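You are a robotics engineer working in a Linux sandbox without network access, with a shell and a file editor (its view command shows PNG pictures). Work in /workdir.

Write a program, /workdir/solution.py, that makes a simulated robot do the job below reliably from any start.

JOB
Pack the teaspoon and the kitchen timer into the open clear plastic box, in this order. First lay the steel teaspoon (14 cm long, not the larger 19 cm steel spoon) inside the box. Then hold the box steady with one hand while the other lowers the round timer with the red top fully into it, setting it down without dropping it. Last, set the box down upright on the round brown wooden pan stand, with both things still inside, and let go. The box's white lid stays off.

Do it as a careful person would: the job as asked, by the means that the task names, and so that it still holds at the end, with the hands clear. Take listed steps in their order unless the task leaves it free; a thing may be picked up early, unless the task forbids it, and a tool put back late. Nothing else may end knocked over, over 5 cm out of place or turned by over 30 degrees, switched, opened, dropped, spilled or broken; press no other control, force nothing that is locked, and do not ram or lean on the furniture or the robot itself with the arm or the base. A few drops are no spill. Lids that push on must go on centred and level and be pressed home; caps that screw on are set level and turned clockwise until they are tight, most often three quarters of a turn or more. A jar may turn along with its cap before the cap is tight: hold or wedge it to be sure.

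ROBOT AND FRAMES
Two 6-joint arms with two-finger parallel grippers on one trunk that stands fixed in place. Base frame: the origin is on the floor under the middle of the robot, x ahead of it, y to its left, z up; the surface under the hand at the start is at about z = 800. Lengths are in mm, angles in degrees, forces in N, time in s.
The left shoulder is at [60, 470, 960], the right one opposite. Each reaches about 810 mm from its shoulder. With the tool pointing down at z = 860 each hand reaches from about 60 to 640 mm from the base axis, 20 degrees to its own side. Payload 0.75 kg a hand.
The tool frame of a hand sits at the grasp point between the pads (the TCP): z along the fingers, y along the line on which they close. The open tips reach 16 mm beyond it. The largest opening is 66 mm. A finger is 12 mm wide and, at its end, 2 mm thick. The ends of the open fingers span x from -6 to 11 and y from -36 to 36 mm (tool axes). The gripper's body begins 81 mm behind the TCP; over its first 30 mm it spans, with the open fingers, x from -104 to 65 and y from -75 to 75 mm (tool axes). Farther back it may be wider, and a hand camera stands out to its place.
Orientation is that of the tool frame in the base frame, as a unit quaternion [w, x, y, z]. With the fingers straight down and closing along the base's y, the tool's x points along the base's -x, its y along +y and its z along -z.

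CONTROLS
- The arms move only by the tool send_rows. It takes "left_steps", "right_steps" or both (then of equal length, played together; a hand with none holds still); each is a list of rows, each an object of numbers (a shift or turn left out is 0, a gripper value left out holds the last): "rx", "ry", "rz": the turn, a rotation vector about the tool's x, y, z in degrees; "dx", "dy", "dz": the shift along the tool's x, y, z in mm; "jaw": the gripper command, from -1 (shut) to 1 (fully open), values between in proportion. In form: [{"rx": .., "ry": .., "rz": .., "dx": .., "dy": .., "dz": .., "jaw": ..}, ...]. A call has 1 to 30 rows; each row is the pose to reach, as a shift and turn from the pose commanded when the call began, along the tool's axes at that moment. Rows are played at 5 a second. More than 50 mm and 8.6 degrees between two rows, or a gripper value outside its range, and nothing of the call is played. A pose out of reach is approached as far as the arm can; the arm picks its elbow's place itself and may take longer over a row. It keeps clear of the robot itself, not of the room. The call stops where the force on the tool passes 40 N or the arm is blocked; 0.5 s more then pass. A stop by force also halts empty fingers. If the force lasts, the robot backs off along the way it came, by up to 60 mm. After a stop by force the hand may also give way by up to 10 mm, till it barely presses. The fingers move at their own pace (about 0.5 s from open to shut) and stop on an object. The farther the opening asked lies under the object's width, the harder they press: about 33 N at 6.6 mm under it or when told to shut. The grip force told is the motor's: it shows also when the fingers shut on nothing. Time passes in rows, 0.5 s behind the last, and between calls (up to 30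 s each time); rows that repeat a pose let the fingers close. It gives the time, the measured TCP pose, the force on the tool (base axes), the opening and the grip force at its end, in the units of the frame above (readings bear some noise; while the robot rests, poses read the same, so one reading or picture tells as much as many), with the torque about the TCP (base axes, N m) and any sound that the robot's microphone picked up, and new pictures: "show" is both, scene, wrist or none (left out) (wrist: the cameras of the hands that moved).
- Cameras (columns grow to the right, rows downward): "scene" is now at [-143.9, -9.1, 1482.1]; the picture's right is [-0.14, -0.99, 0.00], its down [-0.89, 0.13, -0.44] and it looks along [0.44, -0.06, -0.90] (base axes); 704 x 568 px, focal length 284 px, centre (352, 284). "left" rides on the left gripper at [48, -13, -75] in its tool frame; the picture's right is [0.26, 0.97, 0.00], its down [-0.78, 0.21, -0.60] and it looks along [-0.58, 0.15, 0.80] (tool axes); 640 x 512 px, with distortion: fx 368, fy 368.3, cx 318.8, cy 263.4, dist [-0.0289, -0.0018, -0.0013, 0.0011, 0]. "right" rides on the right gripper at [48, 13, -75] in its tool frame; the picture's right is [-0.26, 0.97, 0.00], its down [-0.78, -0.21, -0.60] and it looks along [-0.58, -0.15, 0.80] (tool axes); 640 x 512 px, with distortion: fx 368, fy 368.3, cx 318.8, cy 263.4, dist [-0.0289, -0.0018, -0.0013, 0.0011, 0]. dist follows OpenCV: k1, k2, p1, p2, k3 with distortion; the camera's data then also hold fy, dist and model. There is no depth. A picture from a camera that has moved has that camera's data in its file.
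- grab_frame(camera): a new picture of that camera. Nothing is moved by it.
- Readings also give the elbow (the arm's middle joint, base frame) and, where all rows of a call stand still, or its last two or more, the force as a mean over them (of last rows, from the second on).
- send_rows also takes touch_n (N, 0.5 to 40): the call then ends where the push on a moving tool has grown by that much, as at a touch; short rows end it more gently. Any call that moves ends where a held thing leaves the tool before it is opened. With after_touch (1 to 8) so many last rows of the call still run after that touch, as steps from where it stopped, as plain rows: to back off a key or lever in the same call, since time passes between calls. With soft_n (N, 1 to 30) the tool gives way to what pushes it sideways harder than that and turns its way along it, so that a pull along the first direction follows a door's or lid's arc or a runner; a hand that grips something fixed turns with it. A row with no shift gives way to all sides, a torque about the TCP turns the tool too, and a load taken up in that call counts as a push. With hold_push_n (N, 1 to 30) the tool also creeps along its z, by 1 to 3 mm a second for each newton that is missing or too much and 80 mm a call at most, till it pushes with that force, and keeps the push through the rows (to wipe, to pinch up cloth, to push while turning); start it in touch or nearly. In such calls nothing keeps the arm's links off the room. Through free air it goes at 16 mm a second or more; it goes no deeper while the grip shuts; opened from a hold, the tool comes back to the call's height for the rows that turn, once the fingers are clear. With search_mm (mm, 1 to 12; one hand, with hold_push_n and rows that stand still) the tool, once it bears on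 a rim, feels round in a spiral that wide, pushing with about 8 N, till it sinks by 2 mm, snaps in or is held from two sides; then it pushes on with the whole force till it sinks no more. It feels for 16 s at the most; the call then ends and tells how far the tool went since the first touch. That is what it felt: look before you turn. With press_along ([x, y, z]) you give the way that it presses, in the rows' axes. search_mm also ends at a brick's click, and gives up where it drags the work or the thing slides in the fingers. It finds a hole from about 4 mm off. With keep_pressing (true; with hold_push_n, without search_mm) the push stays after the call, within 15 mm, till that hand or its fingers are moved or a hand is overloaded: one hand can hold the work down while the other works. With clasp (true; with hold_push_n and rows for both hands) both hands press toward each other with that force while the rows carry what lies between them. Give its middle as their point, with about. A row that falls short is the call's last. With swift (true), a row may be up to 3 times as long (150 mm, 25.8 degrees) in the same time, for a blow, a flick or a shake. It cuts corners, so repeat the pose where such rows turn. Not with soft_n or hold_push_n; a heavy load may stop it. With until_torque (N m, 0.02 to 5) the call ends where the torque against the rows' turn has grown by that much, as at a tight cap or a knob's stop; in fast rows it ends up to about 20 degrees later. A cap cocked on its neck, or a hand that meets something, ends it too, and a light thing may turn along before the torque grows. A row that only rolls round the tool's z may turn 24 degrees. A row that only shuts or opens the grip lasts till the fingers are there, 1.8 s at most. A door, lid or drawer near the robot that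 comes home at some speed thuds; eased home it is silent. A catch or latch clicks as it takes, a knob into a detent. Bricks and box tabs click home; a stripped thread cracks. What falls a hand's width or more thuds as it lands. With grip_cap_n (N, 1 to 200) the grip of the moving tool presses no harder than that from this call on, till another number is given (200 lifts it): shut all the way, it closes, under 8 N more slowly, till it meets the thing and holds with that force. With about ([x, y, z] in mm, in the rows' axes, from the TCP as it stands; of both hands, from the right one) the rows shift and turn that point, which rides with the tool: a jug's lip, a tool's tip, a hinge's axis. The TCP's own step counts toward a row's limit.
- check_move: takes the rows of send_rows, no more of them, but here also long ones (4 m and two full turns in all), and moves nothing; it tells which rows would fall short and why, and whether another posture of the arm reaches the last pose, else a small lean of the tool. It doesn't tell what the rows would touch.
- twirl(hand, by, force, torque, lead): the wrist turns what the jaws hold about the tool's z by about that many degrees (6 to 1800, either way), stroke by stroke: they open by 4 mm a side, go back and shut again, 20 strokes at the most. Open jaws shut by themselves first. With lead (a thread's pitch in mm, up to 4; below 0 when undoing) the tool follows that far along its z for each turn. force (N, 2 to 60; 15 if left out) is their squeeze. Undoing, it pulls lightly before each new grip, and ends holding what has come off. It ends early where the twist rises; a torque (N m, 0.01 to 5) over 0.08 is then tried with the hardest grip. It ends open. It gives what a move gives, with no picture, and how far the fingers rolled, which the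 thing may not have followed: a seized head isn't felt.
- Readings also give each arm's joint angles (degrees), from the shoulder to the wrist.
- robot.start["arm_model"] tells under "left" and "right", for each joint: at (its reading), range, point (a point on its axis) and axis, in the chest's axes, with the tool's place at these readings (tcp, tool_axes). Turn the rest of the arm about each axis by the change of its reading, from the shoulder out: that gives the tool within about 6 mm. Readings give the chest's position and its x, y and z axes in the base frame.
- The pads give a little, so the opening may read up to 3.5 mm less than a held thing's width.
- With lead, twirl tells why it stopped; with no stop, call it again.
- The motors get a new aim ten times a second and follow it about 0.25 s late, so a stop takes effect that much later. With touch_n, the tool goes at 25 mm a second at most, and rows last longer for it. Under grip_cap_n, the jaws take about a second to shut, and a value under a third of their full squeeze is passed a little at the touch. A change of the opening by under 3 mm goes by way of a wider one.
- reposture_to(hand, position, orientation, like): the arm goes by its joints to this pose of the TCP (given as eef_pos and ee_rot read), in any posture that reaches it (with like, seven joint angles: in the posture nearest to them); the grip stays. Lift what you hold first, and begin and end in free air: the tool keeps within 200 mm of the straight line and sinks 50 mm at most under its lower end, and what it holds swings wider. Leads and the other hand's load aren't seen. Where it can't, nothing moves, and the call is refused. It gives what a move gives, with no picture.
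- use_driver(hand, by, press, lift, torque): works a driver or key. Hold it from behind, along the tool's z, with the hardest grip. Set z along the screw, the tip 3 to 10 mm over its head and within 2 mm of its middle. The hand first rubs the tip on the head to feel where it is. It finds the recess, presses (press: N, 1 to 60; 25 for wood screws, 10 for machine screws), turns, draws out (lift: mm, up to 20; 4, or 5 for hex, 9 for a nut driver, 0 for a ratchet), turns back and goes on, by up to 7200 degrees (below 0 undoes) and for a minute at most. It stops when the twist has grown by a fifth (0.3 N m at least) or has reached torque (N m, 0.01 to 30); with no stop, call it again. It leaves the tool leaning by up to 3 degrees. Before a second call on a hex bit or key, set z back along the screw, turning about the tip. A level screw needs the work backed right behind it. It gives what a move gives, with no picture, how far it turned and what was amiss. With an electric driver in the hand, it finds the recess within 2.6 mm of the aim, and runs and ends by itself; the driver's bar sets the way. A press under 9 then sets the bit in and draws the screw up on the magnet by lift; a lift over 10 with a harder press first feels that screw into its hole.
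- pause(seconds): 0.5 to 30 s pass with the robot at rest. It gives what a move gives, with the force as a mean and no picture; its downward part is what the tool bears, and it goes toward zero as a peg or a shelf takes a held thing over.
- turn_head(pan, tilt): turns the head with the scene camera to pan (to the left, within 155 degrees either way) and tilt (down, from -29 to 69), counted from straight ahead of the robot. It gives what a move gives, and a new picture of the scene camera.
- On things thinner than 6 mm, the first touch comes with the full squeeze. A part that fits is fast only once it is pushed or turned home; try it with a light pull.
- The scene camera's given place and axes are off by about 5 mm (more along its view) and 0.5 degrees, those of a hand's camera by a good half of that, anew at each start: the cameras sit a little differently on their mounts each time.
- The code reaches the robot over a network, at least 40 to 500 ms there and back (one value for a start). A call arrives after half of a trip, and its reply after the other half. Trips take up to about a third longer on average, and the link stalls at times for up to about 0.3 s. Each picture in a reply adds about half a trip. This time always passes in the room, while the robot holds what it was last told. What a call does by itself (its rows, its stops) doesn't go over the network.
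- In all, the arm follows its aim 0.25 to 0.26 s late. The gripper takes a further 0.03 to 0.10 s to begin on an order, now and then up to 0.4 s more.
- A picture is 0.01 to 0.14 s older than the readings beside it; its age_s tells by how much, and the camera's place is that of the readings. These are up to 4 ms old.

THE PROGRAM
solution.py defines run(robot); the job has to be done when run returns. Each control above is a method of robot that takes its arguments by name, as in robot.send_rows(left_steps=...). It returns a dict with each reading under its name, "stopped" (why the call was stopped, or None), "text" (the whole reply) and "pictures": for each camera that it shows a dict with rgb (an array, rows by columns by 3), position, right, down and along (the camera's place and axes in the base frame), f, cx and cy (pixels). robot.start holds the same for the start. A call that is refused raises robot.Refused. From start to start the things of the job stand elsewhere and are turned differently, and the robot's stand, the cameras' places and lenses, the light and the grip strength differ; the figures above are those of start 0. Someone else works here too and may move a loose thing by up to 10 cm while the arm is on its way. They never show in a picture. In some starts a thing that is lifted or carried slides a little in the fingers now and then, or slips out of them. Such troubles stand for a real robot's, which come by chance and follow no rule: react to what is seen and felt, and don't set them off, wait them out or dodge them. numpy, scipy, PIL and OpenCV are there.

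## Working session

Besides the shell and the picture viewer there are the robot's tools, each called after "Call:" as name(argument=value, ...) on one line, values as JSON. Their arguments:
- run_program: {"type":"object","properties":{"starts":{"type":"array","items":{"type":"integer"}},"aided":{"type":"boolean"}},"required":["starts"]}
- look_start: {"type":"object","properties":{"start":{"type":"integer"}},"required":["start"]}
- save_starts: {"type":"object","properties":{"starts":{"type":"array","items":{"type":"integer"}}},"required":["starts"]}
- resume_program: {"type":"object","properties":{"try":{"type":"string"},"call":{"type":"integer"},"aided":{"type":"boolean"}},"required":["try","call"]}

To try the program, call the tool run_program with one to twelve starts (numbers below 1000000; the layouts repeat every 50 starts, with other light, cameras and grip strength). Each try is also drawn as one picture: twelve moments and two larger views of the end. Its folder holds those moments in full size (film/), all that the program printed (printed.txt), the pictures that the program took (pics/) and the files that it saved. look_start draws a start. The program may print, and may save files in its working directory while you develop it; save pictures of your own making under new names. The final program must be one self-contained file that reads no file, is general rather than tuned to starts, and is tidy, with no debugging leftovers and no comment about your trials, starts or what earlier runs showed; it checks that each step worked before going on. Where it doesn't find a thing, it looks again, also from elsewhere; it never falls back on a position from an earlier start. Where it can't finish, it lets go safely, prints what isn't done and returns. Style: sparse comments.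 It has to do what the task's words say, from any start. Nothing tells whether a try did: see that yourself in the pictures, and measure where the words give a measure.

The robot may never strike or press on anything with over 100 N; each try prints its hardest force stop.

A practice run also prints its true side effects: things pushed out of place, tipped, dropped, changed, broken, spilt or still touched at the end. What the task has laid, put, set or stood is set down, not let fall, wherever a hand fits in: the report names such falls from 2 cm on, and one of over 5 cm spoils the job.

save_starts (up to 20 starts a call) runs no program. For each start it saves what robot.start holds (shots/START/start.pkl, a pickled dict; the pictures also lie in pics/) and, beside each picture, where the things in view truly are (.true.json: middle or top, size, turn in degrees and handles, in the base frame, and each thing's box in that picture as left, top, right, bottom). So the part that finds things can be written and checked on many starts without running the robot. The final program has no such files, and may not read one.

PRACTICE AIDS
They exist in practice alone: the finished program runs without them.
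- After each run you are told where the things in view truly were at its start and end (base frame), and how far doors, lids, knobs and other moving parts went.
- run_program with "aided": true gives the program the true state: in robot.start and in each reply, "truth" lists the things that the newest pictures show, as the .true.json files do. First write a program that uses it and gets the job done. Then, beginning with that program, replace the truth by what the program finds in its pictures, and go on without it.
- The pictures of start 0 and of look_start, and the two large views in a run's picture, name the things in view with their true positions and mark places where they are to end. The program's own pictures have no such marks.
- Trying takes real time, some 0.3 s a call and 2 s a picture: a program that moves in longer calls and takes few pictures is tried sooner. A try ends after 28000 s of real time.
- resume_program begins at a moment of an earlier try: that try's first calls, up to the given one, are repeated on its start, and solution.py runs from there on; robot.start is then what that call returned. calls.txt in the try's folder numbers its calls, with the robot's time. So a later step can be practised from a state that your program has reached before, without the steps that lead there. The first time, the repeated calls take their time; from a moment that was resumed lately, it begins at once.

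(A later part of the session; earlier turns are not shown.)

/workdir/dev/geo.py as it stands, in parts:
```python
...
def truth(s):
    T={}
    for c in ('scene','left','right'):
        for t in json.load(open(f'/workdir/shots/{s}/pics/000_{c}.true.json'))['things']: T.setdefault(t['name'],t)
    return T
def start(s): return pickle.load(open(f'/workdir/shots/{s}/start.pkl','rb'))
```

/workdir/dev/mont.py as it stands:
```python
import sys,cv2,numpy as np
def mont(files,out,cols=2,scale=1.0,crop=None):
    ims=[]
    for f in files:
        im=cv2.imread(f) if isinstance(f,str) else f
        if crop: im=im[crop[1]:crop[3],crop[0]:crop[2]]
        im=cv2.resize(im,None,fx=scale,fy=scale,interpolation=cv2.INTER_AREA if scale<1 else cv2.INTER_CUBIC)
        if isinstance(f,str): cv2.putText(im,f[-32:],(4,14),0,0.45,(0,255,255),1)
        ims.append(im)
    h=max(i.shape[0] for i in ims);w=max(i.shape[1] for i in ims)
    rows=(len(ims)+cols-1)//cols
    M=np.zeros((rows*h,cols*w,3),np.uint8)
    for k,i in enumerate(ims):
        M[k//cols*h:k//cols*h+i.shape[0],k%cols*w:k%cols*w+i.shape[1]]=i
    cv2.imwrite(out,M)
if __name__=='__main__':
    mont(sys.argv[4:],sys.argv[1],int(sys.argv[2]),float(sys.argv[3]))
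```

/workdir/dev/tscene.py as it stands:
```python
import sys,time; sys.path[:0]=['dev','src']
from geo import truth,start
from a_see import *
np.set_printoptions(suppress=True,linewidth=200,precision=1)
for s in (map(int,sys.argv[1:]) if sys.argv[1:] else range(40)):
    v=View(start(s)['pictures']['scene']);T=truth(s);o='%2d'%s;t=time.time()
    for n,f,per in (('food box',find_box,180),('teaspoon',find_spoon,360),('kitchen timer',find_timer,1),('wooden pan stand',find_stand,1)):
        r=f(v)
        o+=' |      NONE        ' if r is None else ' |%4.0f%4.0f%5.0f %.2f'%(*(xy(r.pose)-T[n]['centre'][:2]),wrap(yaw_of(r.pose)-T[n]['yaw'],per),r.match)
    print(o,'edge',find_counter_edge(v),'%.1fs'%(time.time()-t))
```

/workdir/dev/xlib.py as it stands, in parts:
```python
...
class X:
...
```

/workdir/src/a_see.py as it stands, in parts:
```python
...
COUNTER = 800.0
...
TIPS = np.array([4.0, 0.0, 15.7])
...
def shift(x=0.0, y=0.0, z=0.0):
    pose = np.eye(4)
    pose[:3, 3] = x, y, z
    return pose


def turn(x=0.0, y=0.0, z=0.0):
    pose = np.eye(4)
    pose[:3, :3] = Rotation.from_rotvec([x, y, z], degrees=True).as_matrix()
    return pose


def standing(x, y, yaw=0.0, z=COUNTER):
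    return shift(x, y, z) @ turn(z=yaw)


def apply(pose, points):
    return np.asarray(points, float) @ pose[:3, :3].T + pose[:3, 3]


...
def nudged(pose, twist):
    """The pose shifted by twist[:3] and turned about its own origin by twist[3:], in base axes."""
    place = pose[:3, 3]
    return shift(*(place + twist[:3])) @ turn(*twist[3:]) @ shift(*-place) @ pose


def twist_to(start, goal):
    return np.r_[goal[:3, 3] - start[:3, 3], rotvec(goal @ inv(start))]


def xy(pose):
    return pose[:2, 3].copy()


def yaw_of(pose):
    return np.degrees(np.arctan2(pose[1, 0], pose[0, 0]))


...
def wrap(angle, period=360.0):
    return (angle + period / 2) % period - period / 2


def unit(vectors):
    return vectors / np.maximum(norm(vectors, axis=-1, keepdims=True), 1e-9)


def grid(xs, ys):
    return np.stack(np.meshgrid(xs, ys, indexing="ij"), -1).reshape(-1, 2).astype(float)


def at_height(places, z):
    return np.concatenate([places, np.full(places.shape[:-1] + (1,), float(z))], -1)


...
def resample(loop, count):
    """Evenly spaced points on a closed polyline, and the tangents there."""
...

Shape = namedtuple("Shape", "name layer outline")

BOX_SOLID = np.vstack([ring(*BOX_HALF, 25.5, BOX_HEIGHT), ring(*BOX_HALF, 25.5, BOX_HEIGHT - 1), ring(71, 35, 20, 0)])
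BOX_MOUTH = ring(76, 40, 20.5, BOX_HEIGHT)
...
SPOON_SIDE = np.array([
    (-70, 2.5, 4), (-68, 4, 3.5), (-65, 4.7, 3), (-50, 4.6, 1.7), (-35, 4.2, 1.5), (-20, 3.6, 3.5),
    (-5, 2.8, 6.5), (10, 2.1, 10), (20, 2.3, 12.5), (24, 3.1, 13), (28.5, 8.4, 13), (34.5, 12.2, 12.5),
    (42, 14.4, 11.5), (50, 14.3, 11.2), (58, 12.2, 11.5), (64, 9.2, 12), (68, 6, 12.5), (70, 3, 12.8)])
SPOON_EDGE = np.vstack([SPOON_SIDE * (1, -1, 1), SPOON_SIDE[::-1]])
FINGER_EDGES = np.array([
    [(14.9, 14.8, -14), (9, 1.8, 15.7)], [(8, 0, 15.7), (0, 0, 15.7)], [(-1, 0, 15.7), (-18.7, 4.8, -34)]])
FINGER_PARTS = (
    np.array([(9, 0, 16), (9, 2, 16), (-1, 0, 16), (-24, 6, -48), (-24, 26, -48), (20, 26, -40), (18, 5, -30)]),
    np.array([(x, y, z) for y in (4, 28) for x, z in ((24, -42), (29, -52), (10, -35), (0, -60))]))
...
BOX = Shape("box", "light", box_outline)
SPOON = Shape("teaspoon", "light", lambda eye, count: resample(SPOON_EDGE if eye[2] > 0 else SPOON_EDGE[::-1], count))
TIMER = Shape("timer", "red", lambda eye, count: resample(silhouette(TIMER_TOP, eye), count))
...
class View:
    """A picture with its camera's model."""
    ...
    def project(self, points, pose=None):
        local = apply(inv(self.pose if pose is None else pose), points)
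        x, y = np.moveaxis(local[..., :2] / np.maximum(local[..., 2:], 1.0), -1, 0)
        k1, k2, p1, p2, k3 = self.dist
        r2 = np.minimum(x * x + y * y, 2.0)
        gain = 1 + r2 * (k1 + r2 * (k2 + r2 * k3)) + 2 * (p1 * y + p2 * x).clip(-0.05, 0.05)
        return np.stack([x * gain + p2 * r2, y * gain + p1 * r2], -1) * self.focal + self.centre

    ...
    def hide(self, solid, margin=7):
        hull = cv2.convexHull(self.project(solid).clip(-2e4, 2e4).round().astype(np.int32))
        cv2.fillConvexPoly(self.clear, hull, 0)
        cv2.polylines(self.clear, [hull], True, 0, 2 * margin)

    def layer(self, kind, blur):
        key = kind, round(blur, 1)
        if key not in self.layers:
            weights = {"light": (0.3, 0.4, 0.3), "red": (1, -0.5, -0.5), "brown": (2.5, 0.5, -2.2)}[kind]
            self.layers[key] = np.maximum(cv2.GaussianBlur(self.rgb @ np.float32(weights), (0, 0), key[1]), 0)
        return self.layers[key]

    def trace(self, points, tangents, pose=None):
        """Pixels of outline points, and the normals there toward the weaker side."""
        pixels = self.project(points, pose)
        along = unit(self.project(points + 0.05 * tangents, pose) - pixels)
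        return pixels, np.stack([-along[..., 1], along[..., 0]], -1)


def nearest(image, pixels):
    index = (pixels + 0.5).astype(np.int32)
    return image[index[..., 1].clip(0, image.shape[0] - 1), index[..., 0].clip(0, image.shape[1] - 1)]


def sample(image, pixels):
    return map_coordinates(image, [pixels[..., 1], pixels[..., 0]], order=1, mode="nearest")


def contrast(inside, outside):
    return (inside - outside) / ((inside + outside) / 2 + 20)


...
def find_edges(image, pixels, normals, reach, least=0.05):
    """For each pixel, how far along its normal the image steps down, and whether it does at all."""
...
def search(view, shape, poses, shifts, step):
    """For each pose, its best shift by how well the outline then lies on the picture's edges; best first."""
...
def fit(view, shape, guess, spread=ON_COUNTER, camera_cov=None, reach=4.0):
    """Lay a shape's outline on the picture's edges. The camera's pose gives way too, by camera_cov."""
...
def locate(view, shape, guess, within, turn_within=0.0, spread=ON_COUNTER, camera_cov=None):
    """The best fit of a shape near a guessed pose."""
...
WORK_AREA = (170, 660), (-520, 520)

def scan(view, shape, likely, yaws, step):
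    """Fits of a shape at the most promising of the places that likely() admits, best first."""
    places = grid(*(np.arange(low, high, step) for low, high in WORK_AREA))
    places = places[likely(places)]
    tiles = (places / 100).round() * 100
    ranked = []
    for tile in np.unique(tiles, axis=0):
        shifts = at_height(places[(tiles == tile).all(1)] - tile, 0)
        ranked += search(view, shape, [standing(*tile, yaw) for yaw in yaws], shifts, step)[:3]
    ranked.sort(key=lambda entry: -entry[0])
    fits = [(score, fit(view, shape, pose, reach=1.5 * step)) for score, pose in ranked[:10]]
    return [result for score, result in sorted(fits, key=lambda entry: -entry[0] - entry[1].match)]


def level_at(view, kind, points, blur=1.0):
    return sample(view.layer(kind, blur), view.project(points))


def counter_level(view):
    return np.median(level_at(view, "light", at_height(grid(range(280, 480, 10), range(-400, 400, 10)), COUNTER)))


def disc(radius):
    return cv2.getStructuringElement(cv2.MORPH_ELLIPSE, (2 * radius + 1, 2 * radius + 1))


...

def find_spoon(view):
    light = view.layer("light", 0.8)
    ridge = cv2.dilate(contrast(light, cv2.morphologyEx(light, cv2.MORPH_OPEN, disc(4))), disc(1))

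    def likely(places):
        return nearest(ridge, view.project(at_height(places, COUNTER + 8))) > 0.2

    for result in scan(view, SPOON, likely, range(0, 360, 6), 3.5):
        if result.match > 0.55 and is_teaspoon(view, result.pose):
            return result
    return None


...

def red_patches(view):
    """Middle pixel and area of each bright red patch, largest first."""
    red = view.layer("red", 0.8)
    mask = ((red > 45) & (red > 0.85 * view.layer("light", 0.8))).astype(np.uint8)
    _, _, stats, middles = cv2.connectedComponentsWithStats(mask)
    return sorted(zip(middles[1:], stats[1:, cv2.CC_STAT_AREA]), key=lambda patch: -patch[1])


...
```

View /tmp/m1.png

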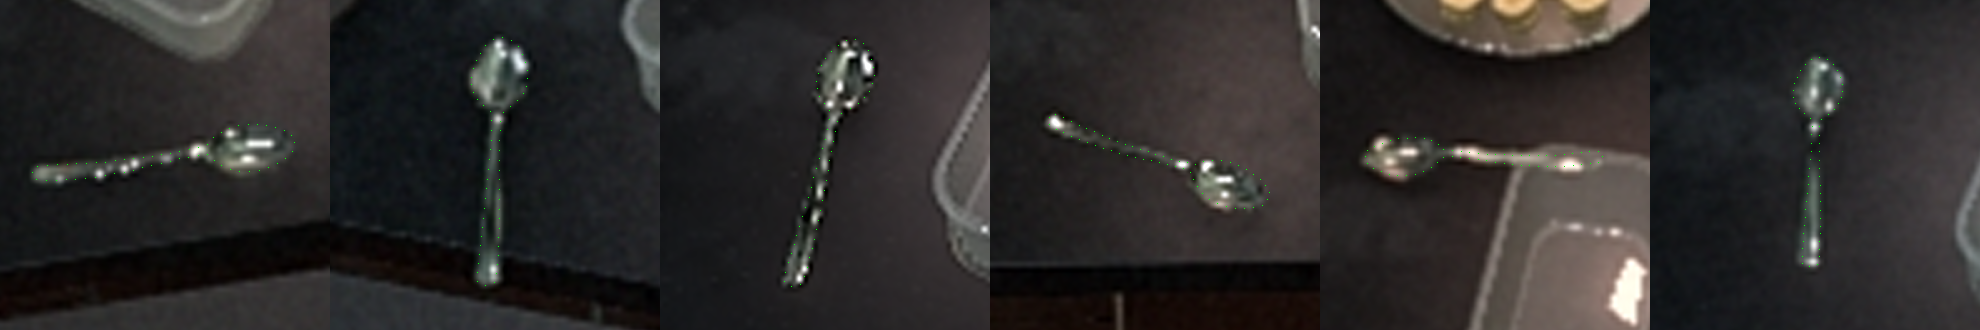

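```bash
cd /workdir && python3 - <<'E'
import re
s=open('src/a_see.py').read()
a=s.index('def scan(');b=s.index('def level_at')
s=s[:a]+'''def scan(view, shape, likely, yaws, step, bonus=lambda pose: 0.0):
    """Fits of a shape at the most promising of the places that likely() admits, best first."""
    places = grid(*(np.arange(low, high, step) for low, high in WORK_AREA))
    places = places[likely(places)]
    tiles = (places / 100).round() * 100
    ranked = []
    for tile in np.unique(tiles, axis=0):
        shifts = at_height(places[(tiles == tile).all(1)] - tile, 0)
        ranked += search(view, shape, [standing(*tile, yaw) for yaw in yaws], shifts, step)[:4]
    ranked.sort(key=lambda entry: -entry[0] - bonus(entry[1]))
    fits = [(score, fit(view, shape, pose, reach=1.5 * step)) for score, pose in ranked[:10]]
    fits.sort(key=lambda entry: -entry[0] - entry[1].match - bonus(entry[1].pose))
    return [result for _, result in fits]


'''+s[b:]
a=s.index('def find_spoon(');b=s.index('def red_patches')
s=s[:a]+'''def find_spoon(view, ruled_out=()):
    steel = view.layer("steel", 0.8)
    ground = cv2.medianBlur(steel.clip(0, 255).astype(np.uint8), 21).astype(np.float32)
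    glint = np.tanh(contrast(steel, ground) / 0.35)
    ridge = cv2.dilate(glint, disc(1))

    def likely(places):
        return nearest(ridge, view.project(at_height(places, COUNTER + 8))) > 0.35

    def stands_out(pose):
        """High where steel fills the outline and the counter round it, also past its ends, is bare."""
        inside = sample(glint, view.project(apply(pose, SPOON_SPINE))).mean()
        return 2 * (inside - 2 * abs(sample(glint, view.project(apply(pose, SPOON_SURROUND)))).mean())

    for result in scan(view, SPOON, likely, range(0, 360, 6), 3.5, stands_out):
        fresh = all(norm(xy(result.pose) - place) > 40 for place in ruled_out)
        if fresh and result.match > 0.55 and stands_out(result.pose) > 0.2:
            return result
    return None


'''+s[b:]
s=s.replace('''SPOON_EDGE = np.vstack([SPOON_SIDE * (1, -1, 1), SPOON_SIDE[::-1]])
''','''SPOON_EDGE = np.vstack([SPOON_SIDE * (1, -1, 1), SPOON_SIDE[::-1]])
SPOON_POINTS, SPOON_TANGENTS = resample(SPOON_EDGE, 80)
SPOON_SPINE = SPOON_POINTS * (0.97, 0.4, 1)
SPOON_SURROUND = SPOON_POINTS + 11 * np.cross(SPOON_TANGENTS, (0, 0, 1))
''')
s=s.replace('Shape("teaspoon", "light"','Shape("teaspoon", "steel"')
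s=s.replace('''            weights = {"light": (0.3, 0.4, 0.3), "red": (1, -0.5, -0.5), "brown": (2.5, 0.5, -2.2)}[kind]
''','').replace('np.float32(weights)','np.float32(LAYERS[kind])')
s=s.replace('''Shape = namedtuple("Shape", "name layer outline")
''','''Shape = namedtuple("Shape", "name layer outline")
LAYERS = {"light": (0.3, 0.4, 0.3), "steel": (-0.3, 1.3, 0), "red": (1, -0.5, -0.5), "brown": (2.5, 0.5, -2.2)}
''')
open('src/a_see.py','w').write(s)
E
python3 - <<'E'
import sys,time; sys.path[:0]=['dev','src']
from geo import truth,start
import a_see
from a_see import *
sc=a_see.scan
def spy(view,shape,likely,yaws,step,bonus):
    F=sc(view,shape,likely,yaws,step,bonus); ok=lambda r:norm(xy(r.pose)-T['centre'][:2])<25 and abs(wrap(yaw_of(r.pose)-T['yaw']))<10
    g=[r for r in F if ok(r)];b=[r for r in F if not ok(r)]
    print(s,'ok' if ok(F[0]) else 'BAD',*['%.2f/%.2f'%(x[0].match,bonus(x[0].pose)) if x else '-' for x in (g,b)],end=' | ');return F
a_see.scan=spy
for s in range(40):
    v=View(start(s)['pictures']['scene']);T=truth(s)['teaspoon'];find_spoon(v)
E
```

```text
0 ok 0.88/1.31 0.74/0.87 | 1 ok 0.90/1.21 0.74/0.88 | 2 ok 0.91/1.03 0.68/0.56 | 3 ok 0.91/1.30 0.59/0.70 | 4 ok 0.95/1.40 0.60/0.91 | 5 ok 0.88/1.43 0.65/0.87 | 6 ok 0.85/1.30 0.75/0.64 | 7 ok 0.86/1.07 0.60/0.67 | 8 ok 0.99/1.42 0.60/0.74 | 9 ok 0.76/0.95 0.68/0.76 | 10 ok 0.95/1.54 0.62/0.72 | 11 ok 0.83/1.27 0.64/0.81 | 12 ok 0.92/1.31 0.77/0.59 | 13 ok 0.86/1.22 0.60/0.77 | 14 ok 0.97/1.04 0.73/0.64 | 15 ok 0.95/1.31 0.76/0.70 | 16 ok 0.90/1.23 0.61/1.13 | 17 ok 0.95/1.59 0.56/0.96 | 18 ok 0.76/1.09 0.54/0.83 | 19 ok 0.99/1.31 0.70/0.78 | 20 ok 0.84/1.33 0.73/0.63 | 21 ok 0.97/1.31 0.59/0.62 | 22 ok 0.97/1.17 0.66/0.63 | 23 ok 0.83/1.25 0.70/0.88 | 24 ok 0.92/0.76 0.50/0.55 | 25 ok 0.95/1.03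 0.51/0.50 | 26 ok 0.96/1.31 0.68/0.81 | 27 ok 0.96/1.25 0.59/0.51 | 28 ok 0.97/1.20 0.74/0.54 | 29 ok 0.80/1.15 0.66/0.74 | 30 ok 0.82/1.24 0.60/0.85 | 31 ok 0.98/0.89 0.75/0.86 | 32 ok 0.85/0.91 0.72/0.70 | 33 ok 0.84/1.36 0.59/0.76 | 34 ok 0.85/1.25 0.68/0.73 | 35 ok 0.95/1.37 0.66/0.86 | 36 ok 0.75/1.12 0.67/0.68 | 37 ok 0.91/1.34 0.61/0.93 | 38 ok 0.81/1.18 0.63/1.06 | 39 ok 0.93/1.23 0.68/0.61 | 
```

```bash
cd /workdir && python3 - <<'E'
s=open('src/a_see.py').read()
s=s.replace('''    ridge = cv2.dilate(glint, disc(1))
''','''    ridge = cv2.dilate(glint, disc(1))
    busy = np.maximum(abs(glint), (2 * contrast(steel, counter_level(view)) - 0.7).clip(0, 1))
''').replace('''2 * abs(sample(glint, view.project(apply(pose, SPOON_SURROUND)))).mean())''','''2 * sample(busy, view.project(apply(pose, SPOON_SURROUND))).mean())''')
open('src/a_see.py','w').write(s)
E
cat > dev/tspoon.py <<'E'
import sys,time; sys.path[:0]=['dev','src']
from geo import truth,start
from mont import mont
import a_see
from a_see import *
sc=a_see.scan;ims=[]
def spy(view,shape,likely,yaws,step,bonus):
    F=sc(view,shape,likely,yaws,step,bonus); ok=lambda r:norm(xy(r.pose)-T['centre'][:2])<25 and abs(wrap(yaw_of(r.pose)-T['yaw']))<10
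    g=[r for r in F if ok(r)];b=[r for r in F if norm(xy(r.pose)-T['centre'][:2])>90]
    print(s,'ok' if ok(F[0]) else 'BAD',*['%.2f/%.2f'%(x[0].match,bonus(x[0].pose)) if x else '-' for x in (g,b)],end=' | ');return F
a_see.scan=spy
for s in range(40):
    v=View(start(s)['pictures']['scene']);T=truth(s)['teaspoon'];find_spoon(v)
E
python3 dev/tspoon.py
```

```text
0 ok 0.88/1.30 0.76/-0.21 | 1 ok 0.90/1.20 0.68/0.14 | 2 ok 0.91/1.02 0.68/-0.07 | 3 ok 0.91/1.29 0.59/0.64 | 4 ok 0.95/1.38 0.71/0.19 | 5 ok 0.88/1.42 0.75/0.53 | 6 ok 0.85/1.29 0.75/0.02 | 7 ok 0.86/1.06 0.81/0.33 | 8 ok 0.99/1.42 0.52/0.58 | 9 ok 0.76/0.49 0.73/0.34 | 10 ok 0.95/1.52 0.55/0.48 | 11 ok 0.83/1.25 0.73/0.11 | 12 ok 0.92/1.30 0.77/0.30 | 13 ok 0.86/1.22 0.49/-0.10 | 14 ok 0.97/1.03 0.73/0.33 | 15 ok 0.95/1.30 0.76/0.57 | 16 ok 0.90/1.22 0.74/0.48 | 17 ok 0.95/1.59 0.70/0.13 | 18 ok 0.76/1.06 0.54/0.81 | 19 ok 0.99/1.28 - | 20 ok 0.84/1.26 0.73/0.35 | 21 ok 0.97/1.31 0.64/0.20 | 22 ok 0.97/1.16 0.75/0.08 | 23 ok 0.83/1.24 0.75/0.50 | 24 ok 0.92/0.75 0.73/-0.07 | 25 ok 0.95/1.01 0.52/0.12 | 26 ok 0.96/1.29 0.71/0.75 | 27 ok 0.96/1.24 0.59/0.49 | 28 ok 0.97/1.19 0.76/0.04 | 29 ok 0.80/1.14 0.54/0.54 | 30 ok 0.82/1.23 0.55/0.24 | 31 ok 0.98/0.88 0.63/0.46 | 32 ok 0.85/0.84 0.72/0.67 | 33 ok 0.84/1.34 - | 34 ok 0.85/1.23 0.60/0.73 | 35 ok 0.95/1.36 0.68/0.48 | 36 ok 0.75/1.10 - | 37 ok 0.91/1.33 0.61/0.93 | 38 ok 0.81/1.14 0.73/0.06 | 39 ok 0.93/1.22 0.70/0.24 | 
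```

```bash
cd /workdir && cat > src/b_arm.py <<'E'


# ---------------------------------------------------------------- the arms

FRICTION = np.array([0.15, 1.0, 0.5, 0.12, 0.22, 0.22])  # how far each joint trails its aim
SAG = np.array([0.0, -0.6, 0.2, 0.0, -0.75, 0.0])
OFFSET_SPREAD = np.array([1.0, 1.2, 1.5, 2.0, 2.5, 2.5])  # of the joints' true angles about their readings
REACH = 594.0  # from the shoulder to the wrist, with the elbow still a little bent


class Setback(Exception):
    """A step did not work."""


def tips_at(place, z, yaw, lean=0.0):
    """The hand's pose with its fingertips at a place. At yaw 0 the fingers close along y and the camera
    is on the robot's side; a positive lean tips the hand away from the camera's side."""
    return standing(*place, yaw, z) @ turn(y=180 + lean) @ shift(*-TIPS)


class Arm:
    """One arm. Its pose is the reading, corrected by what the hand's camera has seen."""

    def __init__(self, robot, side):
        self.robot, self.side = robot, side
        start = robot.start
        model = start["arm_model"][side]
        chest = shift(*start["chest position"])
        chest[:3, :3] = np.transpose(start["chest axes"])
        self.used = norm(model["axis"], axis=1) > 0.5
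        self.home = np.array(model["at"])[self.used]
        self.limits = np.array(model["range"])[self.used]
        self.pivots = apply(chest, model["point"])[self.used]
        self.axes = unit(np.array(model["axis"]) @ chest[:3, :3].T)[self.used]
        tool = shift(*model["tcp"])
        tool[:3, :3] = Rotation.from_matrix(np.transpose(model["tool_axes"])).as_matrix()
        self.home_pose = chest @ tool
        self.shoulder = self.pivots[1]
        self.wrist = apply(inv(self.home_pose), self.pivots[4])
        self.outward = np.sign(self.shoulder[1])
        self.offset = np.zeros(6)
        self.offset_cov = np.diag(OFFSET_SPREAD ** 2)
        self.lead = np.zeros(6)
        self.read(start)
        self.seen_from = self.angles
        self.given_mount = inv(self.pose) @ View(start["pictures"][side]).pose
        self.mount = self.given_mount

    def read(self, reply):
        pose = shift(*reply[f"{self.side}_eef_pos"])
        pose[:3, :3] = Rotation.from_quat(np.roll(reply[f"{self.side}_ee_rot"], -1)).as_matrix()
        self.angles = self.inverse(pose, np.array(reply[f"{self.side}_joint angles"])[self.used])[0]
        self.width = reply[f"{self.side}_width"]

    @property
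    def pose(self):
        return self.forward(self.angles + self.offset)[0]

    @property
    def tips(self):
        return apply(self.pose, TIPS)

    def forward(self, angles, point=(0, 0, 0)):
        """The tool's pose, and the Jacobian at a point of the tool."""
        turns = Rotation.from_rotvec(self.axes * (angles - self.home)[:, None], degrees=True).as_matrix()
        chain, axes, pivots = np.eye(4), [], []
        for axis, pivot, matrix in zip(self.axes, self.pivots, turns):
            axes.append(chain[:3, :3] @ axis)
            pivots.append(apply(chain, pivot))
            joint = shift(*(pivot - matrix @ pivot))
            joint[:3, :3] = matrix
            chain = chain @ joint
        pose = chain @ self.home_pose
        return pose, np.c_[np.radians(np.cross(axes, apply(pose, point) - pivots)), axes].T

    def inverse(self, goal, angles):
        for _ in range(30):
            pose, jacobian = self.forward(angles)
            error = twist_to(pose, goal)
            if abs(error).max() < 0.02:
                return angles, True
            step = np.linalg.solve(jacobian.T @ jacobian + 1e-3 * np.eye(6), jacobian.T @ error)
            angles = angles + step / max(1, abs(step).max() / 20)
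        return angles, False

    def stretch(self, goal):
        return norm(apply(goal, self.wrist) - self.shoulder)

    def posture(self, goal):
        """Joint angles for a pose, elbow up and wrist unflipped; None if there are none."""
        if not 190 < self.stretch(goal) < REACH:
            return None
        bearings = [apply(pose, self.wrist) - self.shoulder for pose in (self.home_pose, goal)]
        swing = np.degrees(np.angle(complex(*bearings[1][:2]) / complex(*bearings[0][:2])))
        seed = np.array([self.home[0] + swing * self.axes[0, 2], 25, 85, 0, 70, 0])
        pose, jacobian = self.forward(seed)
        seed[5] = yaw_of(inv(pose) @ goal) * (jacobian[3:, 5] @ pose[:3, 2])
        angles, reached = self.inverse(goal, seed)
        angles[5] = wrap(angles[5])
        inside = (angles > self.limits[:, 0] + 6).all() and (angles < self.limits[:, 1] - 6).all()
        return angles if reached and inside and angles[4] > 12 else None

    def reaches(self, *goals):
        return all(self.posture(goal) is not None for goal in goals)

    def move(self, goal, opening=None, pace=35.0, pressing=False):
        """Go straight to a pose, by at most pace mm a row."""
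        begin, end = self.angles + self.offset, self.posture(goal)
        if end is None:
            raise Setback(f"the {self.side} hand cannot reach there")
        start, way = self.tips, apply(goal, TIPS) - self.tips
        count = int(np.ceil(1.25 * max(norm(way) / pace, abs(end - begin).max() / 7, 0.1)))
        path = []
        for share in np.arange(1, count + 1) / count:
            share -= np.sin(2 * np.pi * share) / (8 * np.pi)
            between = begin + share * (end - begin)
            pose = self.forward(between)[0]
            angles, reached = self.inverse(shift(*(start + share * way - apply(pose, TIPS))) @ pose, between)
            path.append((angles if reached and angles[2] > 15 else between) - self.offset)
        return self.play(path + path[-1:], opening, pressing)

    def move_by(self, x=0.0, y=0.0, z=0.0, **options):
        return self.move(shift(x, y, z) @ self.pose, **options)

    def set_opening(self, opening, rows=3):
        self.play([self.angles] * rows, opening, pressing=True)

    def aims_for(self, path):
        """Aims that lead each joint by its friction, in steps that one row may take."""
        aims, lead, anchor = [self.angles + self.lead], self.lead, self.angles
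        for angles in path:
            moving = abs(angles - anchor) > 0.06
            lead = np.where(moving, np.sign(angles - anchor) * FRICTION, lead)
            anchor = np.where(moving, angles, anchor)
            step = twist_to(self.forward(aims[-1])[0], self.forward(angles + lead)[0])
            parts = 1 + int(max(norm(step[:3]) / 47, norm(step[3:]) / 8))
            aims += list(np.linspace(aims[-1], angles + lead, parts + 1)[1:])
        return aims

    def play(self, path, opening, pressing):
        """Follow a path of joint readings. Returns why the robot stopped short, if it did."""
        aims, before = self.aims_for(path), self.angles
        for first in range(0, len(aims) - 1, 21):
            origin, *poses = [self.forward(aim + SAG)[0] for aim in aims[first:first + 22]]
            rows = []
            for pose in poses:
                values = twist_to(np.eye(4), inv(origin) @ pose).tolist()
                rows.append(dict(zip(("dx", "dy", "dz", "rx", "ry", "rz"), values)))
                if opening is not None:
                    rows[-1]["jaw"] = float(np.clip(opening / 33 - 1, -1, 1))
            reply = self.robot.send_rows(**{f"{self.side}_steps": rows})
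            self.read(reply)
            if reply["stopped"] or "out of reach" in reply["text"]:
                self.lead = np.zeros(6)
                return reply["stopped"] or "out of reach"
        self.lead = aims[-1] - self.angles
        if not pressing:
            last_stretch = self.angles - (path[-4] if len(path) > 3 else before)
            self.lead = np.where(abs(last_stretch) > 0.25, np.sign(last_stretch) * FRICTION,
                                 self.lead.clip(-FRICTION, FRICTION))
        return None

    def look(self):
        """A picture from the hand's camera, with the fingers masked."""
        view = View(self.robot.grab_frame(camera=self.side)["pictures"][self.side])
        angles = self.inverse(view.pose @ inv(self.given_mount), self.angles)[0]
        self.lead, self.angles = self.lead + self.angles - angles, angles
        view.pose = self.pose @ self.mount
        for part in FINGER_PARTS:
            for side in (1, -1):
                view.hide(apply(self.pose, (part + (0, self.width / 2, 0)) * (1, side, 1)))
        kept = np.exp(-0.004 - (norm(self.angles - self.seen_from) / 150) ** 1.5)
        self.offset_cov = kept * self.offset_cov + (1 - kept) * np.diag(OFFSET_SPREAD ** 2)
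        self.seen_from = self.angles
        return view

    def find_own_fingers(self):
        """Learn where the camera sits from the outline of the open fingers. True if they were clear to see."""
        view = self.look()
        image = view.layer("light", 1.0)
        points, tangents = [], []
        for side in (1, -1):
            for (start, end), count in zip(FINGER_EDGES, (14, 4, 14)):
                points.append((np.linspace(start, end, count + 2)[1:-1] + (0, self.width / 2, 0)) * (1, side, 1))
                tangents.append(np.tile(unit(start - end) * (side, 1, side), (count, 1)))
        points, tangents = np.vstack(points), np.vstack(tangents)
        normals = view.trace(points, tangents, self.given_mount)[1]
        shifts = np.mgrid[-10:11, -9:10, -15:16:1.5].reshape(3, -1).T
        pixels = view.project(points - shifts[:, None], self.given_mount)
        merit = contrast(nearest(image, pixels - 4 * normals), nearest(image, pixels + 4 * normals))
        mount = shift(*shifts[np.tanh(merit / 0.5).sum(1).argmax()]) @ self.given_mount
        for window in (8, 5, 3, 2, 2):
            pixels, normals = view.trace(points, tangents, mount)
            error, found = find_edges(image, pixels, normals, window)
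            slope = np.stack([((view.project(points - 0.1 * axis, mount) - pixels) * normals).sum(1) * 10
                              for axis in np.eye(3)], 1)
            weight = found / np.hypot(1, 2 * error / window)
            mount = shift(*np.linalg.lstsq(slope * weight[:, None], error * weight, rcond=None)[0]) @ mount
        clear = (found & (abs(error) < 1.5)).mean() > 0.7
        if clear:
            self.mount = mount
        return clear

    def spot(self, shape, guess, within, turn_within=0.0, view=None, least_match=0.6, least_seen=0.3):
        """The pose of a thing that stands near the guess, or None. Its known size and
        height also show how far the hand is off its readings."""
        view = view or self.look()
        jacobian = self.forward(self.angles + self.offset, self.mount[:3, 3])[1]
        camera_cov = jacobian @ self.offset_cov @ jacobian.T + 1e-4 * np.eye(6)
        result = locate(view, shape, guess, within, turn_within, camera_cov=camera_cov)
        if result.match < least_match or result.seen < least_seen:
            return None
        gain = self.offset_cov @ jacobian.T @ inv(camera_cov)
        offset = self.offset + gain @ result.camera_twist
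        if norm(offset / OFFSET_SPREAD) > 6:
            return None
        from_camera = inv(nudged(view.pose, result.camera_twist)) @ result.pose
        self.offset = offset
        self.offset_cov += gain @ (inv(result.camera_information) - camera_cov) @ gain.T
        view.pose = self.pose @ self.mount
        pose = view.pose @ from_camera
        return standing(*xy(pose), yaw_of(pose), guess[2, 3])
E
cat > dev/rec.py <<'E'


import pickle as _pk, time as _tm, traceback as _tb
_LOG=[]; _TXT=open('log.txt','w'); _TRUTH={}
def dbg(*a):
    with np.printoptions(suppress=True,precision=1,linewidth=200): print(*a,file=_TXT,flush=True)
def _note(r):
    for t in r.get('truth') or []: _TRUTH[t['name']]=t
def tpose(n): t=_TRUTH[n]; return standing(*t['centre'][:2],t['yaw'])
class _Rec:
    def __init__(s,r): s._r=r; s.start=r.start; s.Refused=r.Refused; _note(r.start)
    def __getattr__(s,n):
        def f(**k):
            r=getattr(s._r,n)(**k); _LOG.append((n,k,r)); _note(r)
            ex=[l for l in r['text'].split('\n') if l!='taken' and not l.startswith(('left_','right_','chest','head pan','time','left joints allow','right joints allow'))]
            if ex or r.get('stopped'): dbg('  #%d'%len(_LOG),n,r.get('stopped'),ex)
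            return r
        return f
_run=run
def run(robot):
    try: _run(_Rec(robot))
    except Exception: dbg(_tb.format_exc()); raise
    finally: _pk.dump((robot.start,_LOG),open('log.pkl','wb')); _TXT.flush()
E
cat > dev/e3.py <<'E'


def run(robot):
    A=[Arm(robot,h) for h in ('left','right')]; rng=np.random.default_rng(0); D=[]
    for a in A:
        a.move(tips_at((400,240*a.outward),1070,-15*a.outward,-50),66); dbg(a.side,a.find_own_fingers(),(a.mount-a.given_mount)[:3,3])
        a.move(tips_at((300,350*a.outward),990,0))
    for a in A:
        for yaw,lean,z in ((0,0,950),(0,0,890),(0,-20,890),(0,25,930),(-45,10,920),(-90,0,960),(-90,0,890),(-90,20,920),(45,0,900),(90,0,900),(90,40,960),(90,40,900)):
            b=tpose('food box'); g=tips_at((0,0),z,yaw,lean); c=g@a.mount; d=c[:3,2]-.22*c[:3,1]
            hit=c[:3,3]+d*(840-c[2,3])/d[2]; g=shift(*(xy(b)-hit[:2]))@g
            if not a.reaches(g): dbg('skip',yaw,lean); continue
            a.move(g); e1=twist_to(g,a.pose); a.move(g); e2=twist_to(g,a.pose)
            v=a.look(); D.append((a.side,a.angles,a.mount,len(_LOG)-1,tpose('food box'),(yaw,lean,z)))
            dbg(a.side,yaw,lean,z,e1,e2)
        a.move_by(z=60); a.move(tips_at((300,350*a.outward),990,0))
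    robot.grab_frame(camera='scene')
    _pk.dump(D,open('D.pkl','wb'))
E
cat src/a_see.py src/b_arm.py dev/e3.py dev/rec.py > solution.py
```

```text
(no output)
```

Call:
run_program(starts=[4,9,30], aided=true)

```text
start 4: the program ran to its end; ended at 108 s after 67 calls; force stops 0; side effects: none; picture: runs/005_start4/film.png
truly, at the start (base frame, mm): teaspoon middle [415.0, 167.0, 807.0], turned 178.0 degrees; food box middle [326.0, 7.0, 830.0], turned -139.0 degrees; kitchen timer middle [440.0, -248.0, 817.0], turned 23.0 degrees; wooden pan stand middle [332.0, 300.0, 807.0], turned -156.0 degrees; dial middle [440.0, -248.0, 848.0], turned to 0.0 degrees (shut 0.0, open 355.0); banana slice middle [546.0, 18.0, 818.0], turned -41.0 degrees; banana slice middle [552.0, 97.0, 818.0], turned 30.0 degrees; banana slice middle [542.0, 63.0, 818.0], turned -84.0 degrees; banana slice middle [546.0, 19.0, 809.0], turned -35.0 degrees; banana slice middle [552.0, 97.0, 809.0], turned 21.0 degrees; banana slice middle [543.0, 61.0, 809.0], turned -76.0 degrees; black grape middle [537.0, 270.0, 812.0], turned -111.0 degrees; green grape middle [549.0, 248.0, 812.0], turned 82.0 degrees; green grape middle [532.0, 293.0, 812.0], turned -24.0 degrees; black grape middle [566.0, 232.0, 812.0], turned 69.0 degrees; spoilt banana slice middle [584.0, -10.0, 809.0], turned 96.0 degrees
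truly, at the end (base frame, mm): teaspoon middle [415.0, 167.0, 807.0], turned 178.0 degrees; food box middle [326.0, 7.0, 830.0], turned -139.0 degrees; kitchen timer middle [440.0, -248.0, 817.0], turned 23.0 degrees; wooden pan stand middle [332.0, 300.0, 807.0], turned -156.0 degrees; dial middle [440.0, -248.0, 848.0], turned to 0.0 degrees (shut 0.0, open 355.0); lid middle [350.0, 549.0, 813.0], turned -90.0 degrees; green grape middle [532.0, 293.0, 812.0], turned -24.0 degrees; left burner knob middle [529.0, -497.0, 856.0], turned to 0.0 degrees (shut 0.0, open 140.0); black grape middle [537.0, 270.0, 812.0], turned -111.0 degrees; orange segment middle [554.0, 312.0, 811.0], turned 95.0 degrees; green grape middle [549.0, 248.0, 812.0], turned 82.0 degrees; kitchen scale tare button middle [534.0, 515.0, 819.0], slid to -0.0 (shut 0.0, open 2.0); orange segment middle [565.0, 263.0, 812.0], turned 141.0 degrees; apple wedge middle [584.0, 326.0, 813.0], turned -82.0 degrees; green grape middle [590.0, 359.0, 812.0], turned -23.0 degrees; black grape middle [566.0, 232.0, 812.0], turned 69.0 degrees
truly, parts that move: dial turns from 0 (shut) to 355 (open) degrees: 0 at the start, 0 to 0 on the way, 0 at the end; kitchen scale tare button slides from 0 (shut) to 2 (open) mm: -0 at the start, -0 to -0 on the way, -0 at the end; left burner knob turns from 0 (shut) to 140 (open) degrees: 0 at the start, 0 to 0 on the way, 0 at the end

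start 9: the program ran to its end; ended at 115 s after 64 calls; force stops 0; side effects: none; picture: runs/005_start9/film.png
truly, at the start (base frame, mm): teaspoon middle [426.0, 36.0, 807.0], turned 88.0 degrees; food box middle [306.0, -14.0, 830.0], turned 167.0 degrees; kitchen timer middle [410.0, -290.0, 817.0], turned 8.0 degrees; wooden pan stand middle [355.0, 227.0, 807.0], turned 73.0 degrees; dial middle [410.0, -290.0, 848.0], turned to 0.0 degrees (shut 0.0, open 355.0); banana slice middle [546.0, -32.0, 818.0], turned -41.0 degrees; black grape middle [537.0, 220.0, 812.0], turned -111.0 degrees; banana slice middle [546.0, -31.0, 809.0], turned -35.0 degrees; green grape middle [549.0, 198.0, 812.0], turned 82.0 degrees; green grape middle [532.0, 243.0, 812.0], turned -24.0 degrees; banana slice middle [552.0, 47.0, 818.0], turned 30.0 degrees; banana slice middle [542.0, 13.0, 818.0], turned -84.0 degrees; black grape middle [566.0, 182.0, 812.0], turned 69.0 degrees; banana slice middle [552.0, 47.0, 809.0], turned 21.0 degrees; banana slice middle [543.0, 11.0, 809.0], turned -76.0 degrees; orange segment middle [565.0, 213.0, 812.0], turned 141.0 degrees
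truly, at the end (base frame, mm): teaspoon middle [426.0, 36.0, 807.0], turned 88.0 degrees; food box middle [306.0, -14.0, 830.0], turned 167.0 degrees; kitchen timer middle [410.0, -290.0, 817.0], turned 8.0 degrees; wooden pan stand middle [355.0, 227.0, 807.0], turned 73.0 degrees; dial middle [410.0, -290.0, 848.0], turned to 0.0 degrees (shut 0.0, open 355.0); lid middle [350.0, 499.0, 813.0], turned -90.0 degrees; green grape middle [532.0, 243.0, 812.0], turned -24.0 degrees; black grape middle [537.0, 220.0, 812.0], turned -111.0 degrees; orange segment middle [554.0, 262.0, 811.0], turned 95.0 degrees; left burner knob middle [529.0, -547.0, 856.0], turned to 0.0 degrees (shut 0.0, open 140.0); green grape middle [590.0, 309.0, 812.0], turned -23.0 degrees; green grape middle [549.0, 198.0, 812.0], turned 82.0 degrees; apple wedge middle [584.0, 276.0, 813.0], turned -82.0 degrees; orange segment middle [565.0, 213.0, 812.0], turned 141.0 degrees; green grape middle [589.0, 228.0, 812.0], turned -51.0 degrees; black grape middle [566.0, 182.0, 812.0], turned 69.0 degrees
truly, parts that move: dial turns from 0 (shut) to 355 (open) degrees: 0 at the start, 0 to 0 on the way, 0 at the end; left burner knob turns from 0 (shut) to 140 (open) degrees: 0 at the start, 0 to 0 on the way, 0 at the end; kitchen scale tare button slides from 0 (shut) to 2 (open) mm: -0 at the start, -0 to -0 on the way, -0 at the end

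start 30: the program ran to its end; ended at 103 s after 67 calls; force stops 0; side effects: none; picture: runs/005_start30/film.png
truly, at the start (base frame, mm): teaspoon middle [457.0, 113.0, 807.0], turned 85.0 degrees; food box middle [316.0, 22.0, 830.0], turned -46.0 degrees; kitchen timer middle [438.0, -220.0, 817.0], turned -101.0 degrees; wooden pan stand middle [281.0, 275.0, 807.0], turned 83.0 degrees; dial middle [438.0, -220.0, 848.0], turned to 0.0 degrees (shut 0.0, open 355.0); banana slice middle [546.0, 18.0, 818.0], turned -41.0 degrees; banana slice middle [552.0, 97.0, 818.0], turned 30.0 degrees; banana slice middle [542.0, 63.0, 818.0], turned -84.0 degrees; banana slice middle [552.0, 97.0, 809.0], turned 21.0 degrees; banana slice middle [546.0, 19.0, 809.0], turned -35.0 degrees; black grape middle [537.0, 270.0, 812.0], turned -111.0 degrees; green grape middle [549.0, 248.0, 812.0], turned 82.0 degrees; banana slice middle [543.0, 61.0, 809.0], turned -76.0 degrees; green grape middle [532.0, 293.0, 812.0], turned -24.0 degrees; black grape middle [566.0, 232.0, 812.0], turned 69.0 degrees; round cake mould middle [595.0, -185.0, 829.0], turned -90.0 degrees
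truly, at the end (base frame, mm): teaspoon middle [457.0, 113.0, 807.0], turned 85.0 degrees; food box middle [316.0, 22.0, 830.0], turned -46.0 degrees; kitchen timer middle [438.0, -220.0, 817.0], turned -101.0 degrees; wooden pan stand middle [281.0, 275.0, 807.0], turned 83.0 degrees; dial middle [438.0, -220.0, 848.0], turned to 0.0 degrees (shut 0.0, open 355.0); lid middle [350.0, 549.0, 813.0], turned -90.0 degrees; left burner knob middle [529.0, -497.0, 856.0], turned to 0.0 degrees (shut 0.0, open 140.0); green grape middle [532.0, 293.0, 812.0], turned -24.0 degrees; black grape middle [537.0, 270.0, 812.0], turned -111.0 degrees; orange segment middle [554.0, 312.0, 811.0], turned 95.0 degrees; green grape middle [549.0, 248.0, 812.0], turned 82.0 degrees; kitchen scale tare button middle [534.0, 515.0, 819.0], slid to -0.0 (shut 0.0, open 2.0); orange segment middle [565.0, 263.0, 812.0], turned 141.0 degrees; apple wedge middle [584.0, 326.0, 813.0], turned -82.0 degrees; green grape middle [590.0, 359.0, 812.0], turned -23.0 degrees; black grape middle [566.0, 232.0, 812.0], turned 69.0 degrees
truly, parts that move: dial turns from 0 (shut) to 355 (open) degrees: 0 at the start, 0 to 0 on the way, 0 at the end; kitchen scale tare button slides from 0 (shut) to 2 (open) mm: -0 at the start, -0 to -0 on the way, -0 at the end; left burner knob turns from 0 (shut) to 140 (open) degrees: 0 at the start, 0 to 0 on the way, 0 at the end
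```

```bash
cd /workdir; head -14 runs/005_start4/log.txt; grep -h -E "True|False" runs/005*/log.txt; cat > dev/an3.py <<'E'
import sys,pickle,types; sys.path[:0]=['dev']
exec(open('src/a_see.py').read()+open('src/b_arm.py').read())
np.set_printoptions(suppress=True,linewidth=200,formatter={'float':lambda v:'%5.1f'%v})
OUT=[]
for run in ('005_start4','005_start9','005_start30'):
    st,L=pickle.load(open(f'runs/{run}/log.pkl','rb'));D=pickle.load(open(f'runs/{run}/D.pkl','rb'))
    for h in ('left','right'):
        rb=types.SimpleNamespace(start=st);a=Arm(rb,h);E=[];J=[];X=[]
        for s,q,m,i,b,tag in D:
            if s!=h: continue
            a.angles=q;a.mount=m;rb.grab_frame=lambda camera:L[i][2]; v=a.look()
            C=np.diag([.01,.01,20,6,6,.01])**2
            r=locate(v,BOX,b,32,12,camera_cov=C)
            true=b@inv(r.pose)@nudged(v.pose,r.camera_twist)@inv(m)
            E.append(twist_to(a.pose,true));J.append(a.forward(a.angles)[1]);X.append((tag,r.match,r.seen,a.angles,a.pose))
        E=np.array(E);J=np.array(J);W=np.array([1,1,1,3,3,3.]);OUT.append((run,h,E,J,X))
        dq=np.linalg.lstsq((J*W[:,None]).reshape(-1,6),(E*W).ravel(),rcond=None)[0]
        print(run,h,'dq',dq,'rms',np.sqrt((E**2).mean(0)),'res',np.sqrt(((E-J@dq)**2).mean(0)),'minmatch %.2f'%min(x[1] for x in X))
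        if run=='005_start4':
            for e,j,x in zip(E,J,X): print('%16s %.2f %.2f'%x[:3],e,e-j@dq)
pickle.dump(OUT,open('/tmp/errs.pkl','wb'))
E
python3 dev/an3.py
```

```text
left True [-2.8  1.9  5.6]
right True [ 2.4 -0.8 -1.2]
left 0 0 950 [ 1.5 -0.9 -2.3  0.3  0.3 -0.1] [-0.4  0.  -7.2  0.7  0.1 -0.2]
left 0 0 890 [-2.2  0.7  7.4 -0.5  0.1  0.3] [ 0.4 -1.3  0.7 -0.3 -0.2 -0.2]
left 0 -20 890 [-0.4  3.9 -6.6  0.5  0.3 -0.1] [-0.3 -2.3  6.1 -0.3 -0.3  0.4]
skip 0 25
left -45 10 920 [ 2.2 -1.6  0.7 -0.2 -0.1 -0.2] [-1.7  0.5 -7.5  0.6  0.4  0.1]
left -90 0 960 [-0.  -0.3  2.3 -0.2 -0.2 -0.2] [ 0.1  0.3  1.1 -0.2 -0.   0.2]
left -90 0 890 [-0.1 -0.6  3.5 -0.4 -0.2  0.2] [-0.8  0.2  1.1  0.2  0.2 -0.1]
skip -90 20
left 45 0 900 [ 0.6  0.8 -1.1 -0.1 -0.1 -0.1] [ 0.3 -0.5 -0.2  0.3  0.1 -0.1]
left 90 0 900 [ 0.  -0.3 -0.1 -0.2 -0.2 -0.1] [-0.2  1.5  0.4  0.6  0.2  0.2]
left 90 40 960 [-1.3  2.2 -1.   0.3  0.1  0.3] [ 0.9  0.7  2.4 -0.5 -0.2  0.2]
left 90 40 900 [ 1.8  2.4 -1.4  0.6  0.   0.3] [-0.6  0.1 -1.2 -0.   0.4  0.1]
left True [-2.3  3.   2.5]
right True [-4.7  0.4  4.4]
left True [-2.8  1.9  5.6]
right True [ 2.4 -0.8 -1.2]
left True [-0.7  3.7 -1.4]
right True [ 0.4 -1.  -3.8]
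005_start4 left dq [  1.8   0.6  -0.5  -3.8  -1.0  -0.4] rms [  2.8   6.6   3.4   1.5   3.7   2.7] res [  0.7   1.2   0.5   0.4   0.5   0.2] minmatch 0.69
     (0, 0, 950) 0.85 0.83 [ -0.3  -6.7  -2.4   0.8  -3.8  -2.4] [  0.3  -0.6   0.2   0.0  -0.0  -0.1]
     (0, 0, 890) 0.78 0.59 [ -0.9  -6.0  -2.6   0.8  -4.0  -2.7] [ -0.1   0.2   0.1  -0.2  -0.3   0.1]
   (0, -20, 890) 0.69 0.65 [ -1.7  -9.7   1.1   0.8  -3.6  -3.5] [  0.5   0.0  -0.8   0.4   0.0   0.1]
  (-45, 10, 920) 0.83 0.78 [ -1.0  -6.9  -4.0   1.2  -3.3  -2.2] [ -0.1  -1.3   0.1   0.2   0.3  -0.1]
   (-90, 0, 960) 0.79 0.89 [  2.2  -8.6  -1.2   1.9  -2.3  -2.6] [  1.1  -2.8   1.1   0.7   1.4  -0.1]
   (-90, 0, 890) 0.70 0.63 [ -1.3  -6.9  -2.3   1.2  -3.4  -2.9] [ -1.1  -0.8   0.4   0.1   0.3   0.0]
    (45, 0, 900) 0.88 0.75 [ -1.0  -5.5  -2.9   1.0  -4.1  -2.5] [  0.0   0.7   0.0   0.1  -0.4   0.1]
    (90, 0, 900) 0.75 0.71 [ -2.3  -4.8  -2.7   1.2  -4.4  -2.5] [ -1.3   1.4   0.2   0.2  -0.7  -0.1]
   (90, 40, 960) 0.89 0.91 [ -4.4  -4.2  -5.8   2.5  -3.6  -2.7] [  0.2   0.7   0.5   0.3  -0.2   0.3]
   (90, 40, 900) 0.83 0.70 [ -6.3  -4.1  -5.7   2.6  -3.6  -3.2] [  0.5   0.9   0.5   0.7  -0.3   0.4]
005_start4 right dq [  0.2  -0.3   0.1  -0.4  -0.6  -1.9] rms [  0.7   1.8   2.2   0.5   0.9   2.1] res [  0.6   0.5   0.3   0.2   0.3   0.1] minmatch 0.70
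     (0, 0, 950) 0.80 0.91 [  0.4   1.2   1.9   0.7  -0.9   2.2] [  0.0  -0.4  -0.2   0.1  -0.3   0.1]
     (0, 0, 890) 0.70 0.67 [  1.1   1.7   2.2   0.6  -0.4   2.1] [  0.6  -0.0   0.0   0.1   0.3  -0.1]
   (0, -20, 890) 0.73 0.74 [  0.5   3.0   3.2  -0.3  -0.1   2.1] [  0.5   0.9   0.6  -0.2   0.5  -0.2]
  (-45, 10, 920) 0.90 0.78 [  0.9   1.0   1.8   1.0  -0.8   1.9] [  0.3  -0.6  -0.2   0.3   0.1  -0.1]
   (-90, 0, 890) 0.79 0.62 [  0.9   1.7   2.0   0.4  -0.6   2.1] [  0.3  -0.1  -0.2  -0.0   0.1  -0.0]
  (-90, 20, 920) 0.95 0.74 [ -0.7   0.8   2.3   0.3  -1.9   1.9] [ -1.2  -0.5  -0.0  -0.0  -0.5  -0.0]
    (45, 0, 900) 0.87 0.74 [  0.2   1.8   1.9   0.5  -0.7   2.1] [ -0.3   0.1  -0.2  -0.0  -0.0  -0.0]
    (90, 0, 900) 0.83 0.67 [  0.0   2.4   2.2   0.1  -0.8   2.2] [ -0.6   0.8   0.2  -0.4  -0.1   0.0]
005_start9 left dq [  1.0  -0.4   0.4  -1.4  -1.6  -1.5] rms [  2.9   5.4   1.4   1.0   2.3   2.6] res [  0.5   1.0   0.8   0.5   0.3   0.2] minmatch 0.68
005_start9 right dq [ -0.8   0.2  -0.8   0.9   1.8  -4.1] rms [  3.3   4.4   3.0   1.3   1.3   3.0] res [  1.5   0.8   1.3   1.0   0.3   0.2] minmatch 0.65
005_start30 left dq [ -1.8   0.2  -0.8   2.4   3.3  -2.7] rms [  3.7  10.1   2.8   1.3   3.2   0.9] res [  0.8   1.1   0.4   0.3   0.3   0.1] minmatch 0.74
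005_start30 right dq [ -0.3   1.0  -2.0  -1.3   3.2   2.5] rms [  5.4   6.8   1.2   2.6   0.6   2.7] res [  0.9   0.9   0.6   0.4   0.3   0.2] minmatch 0.72
```

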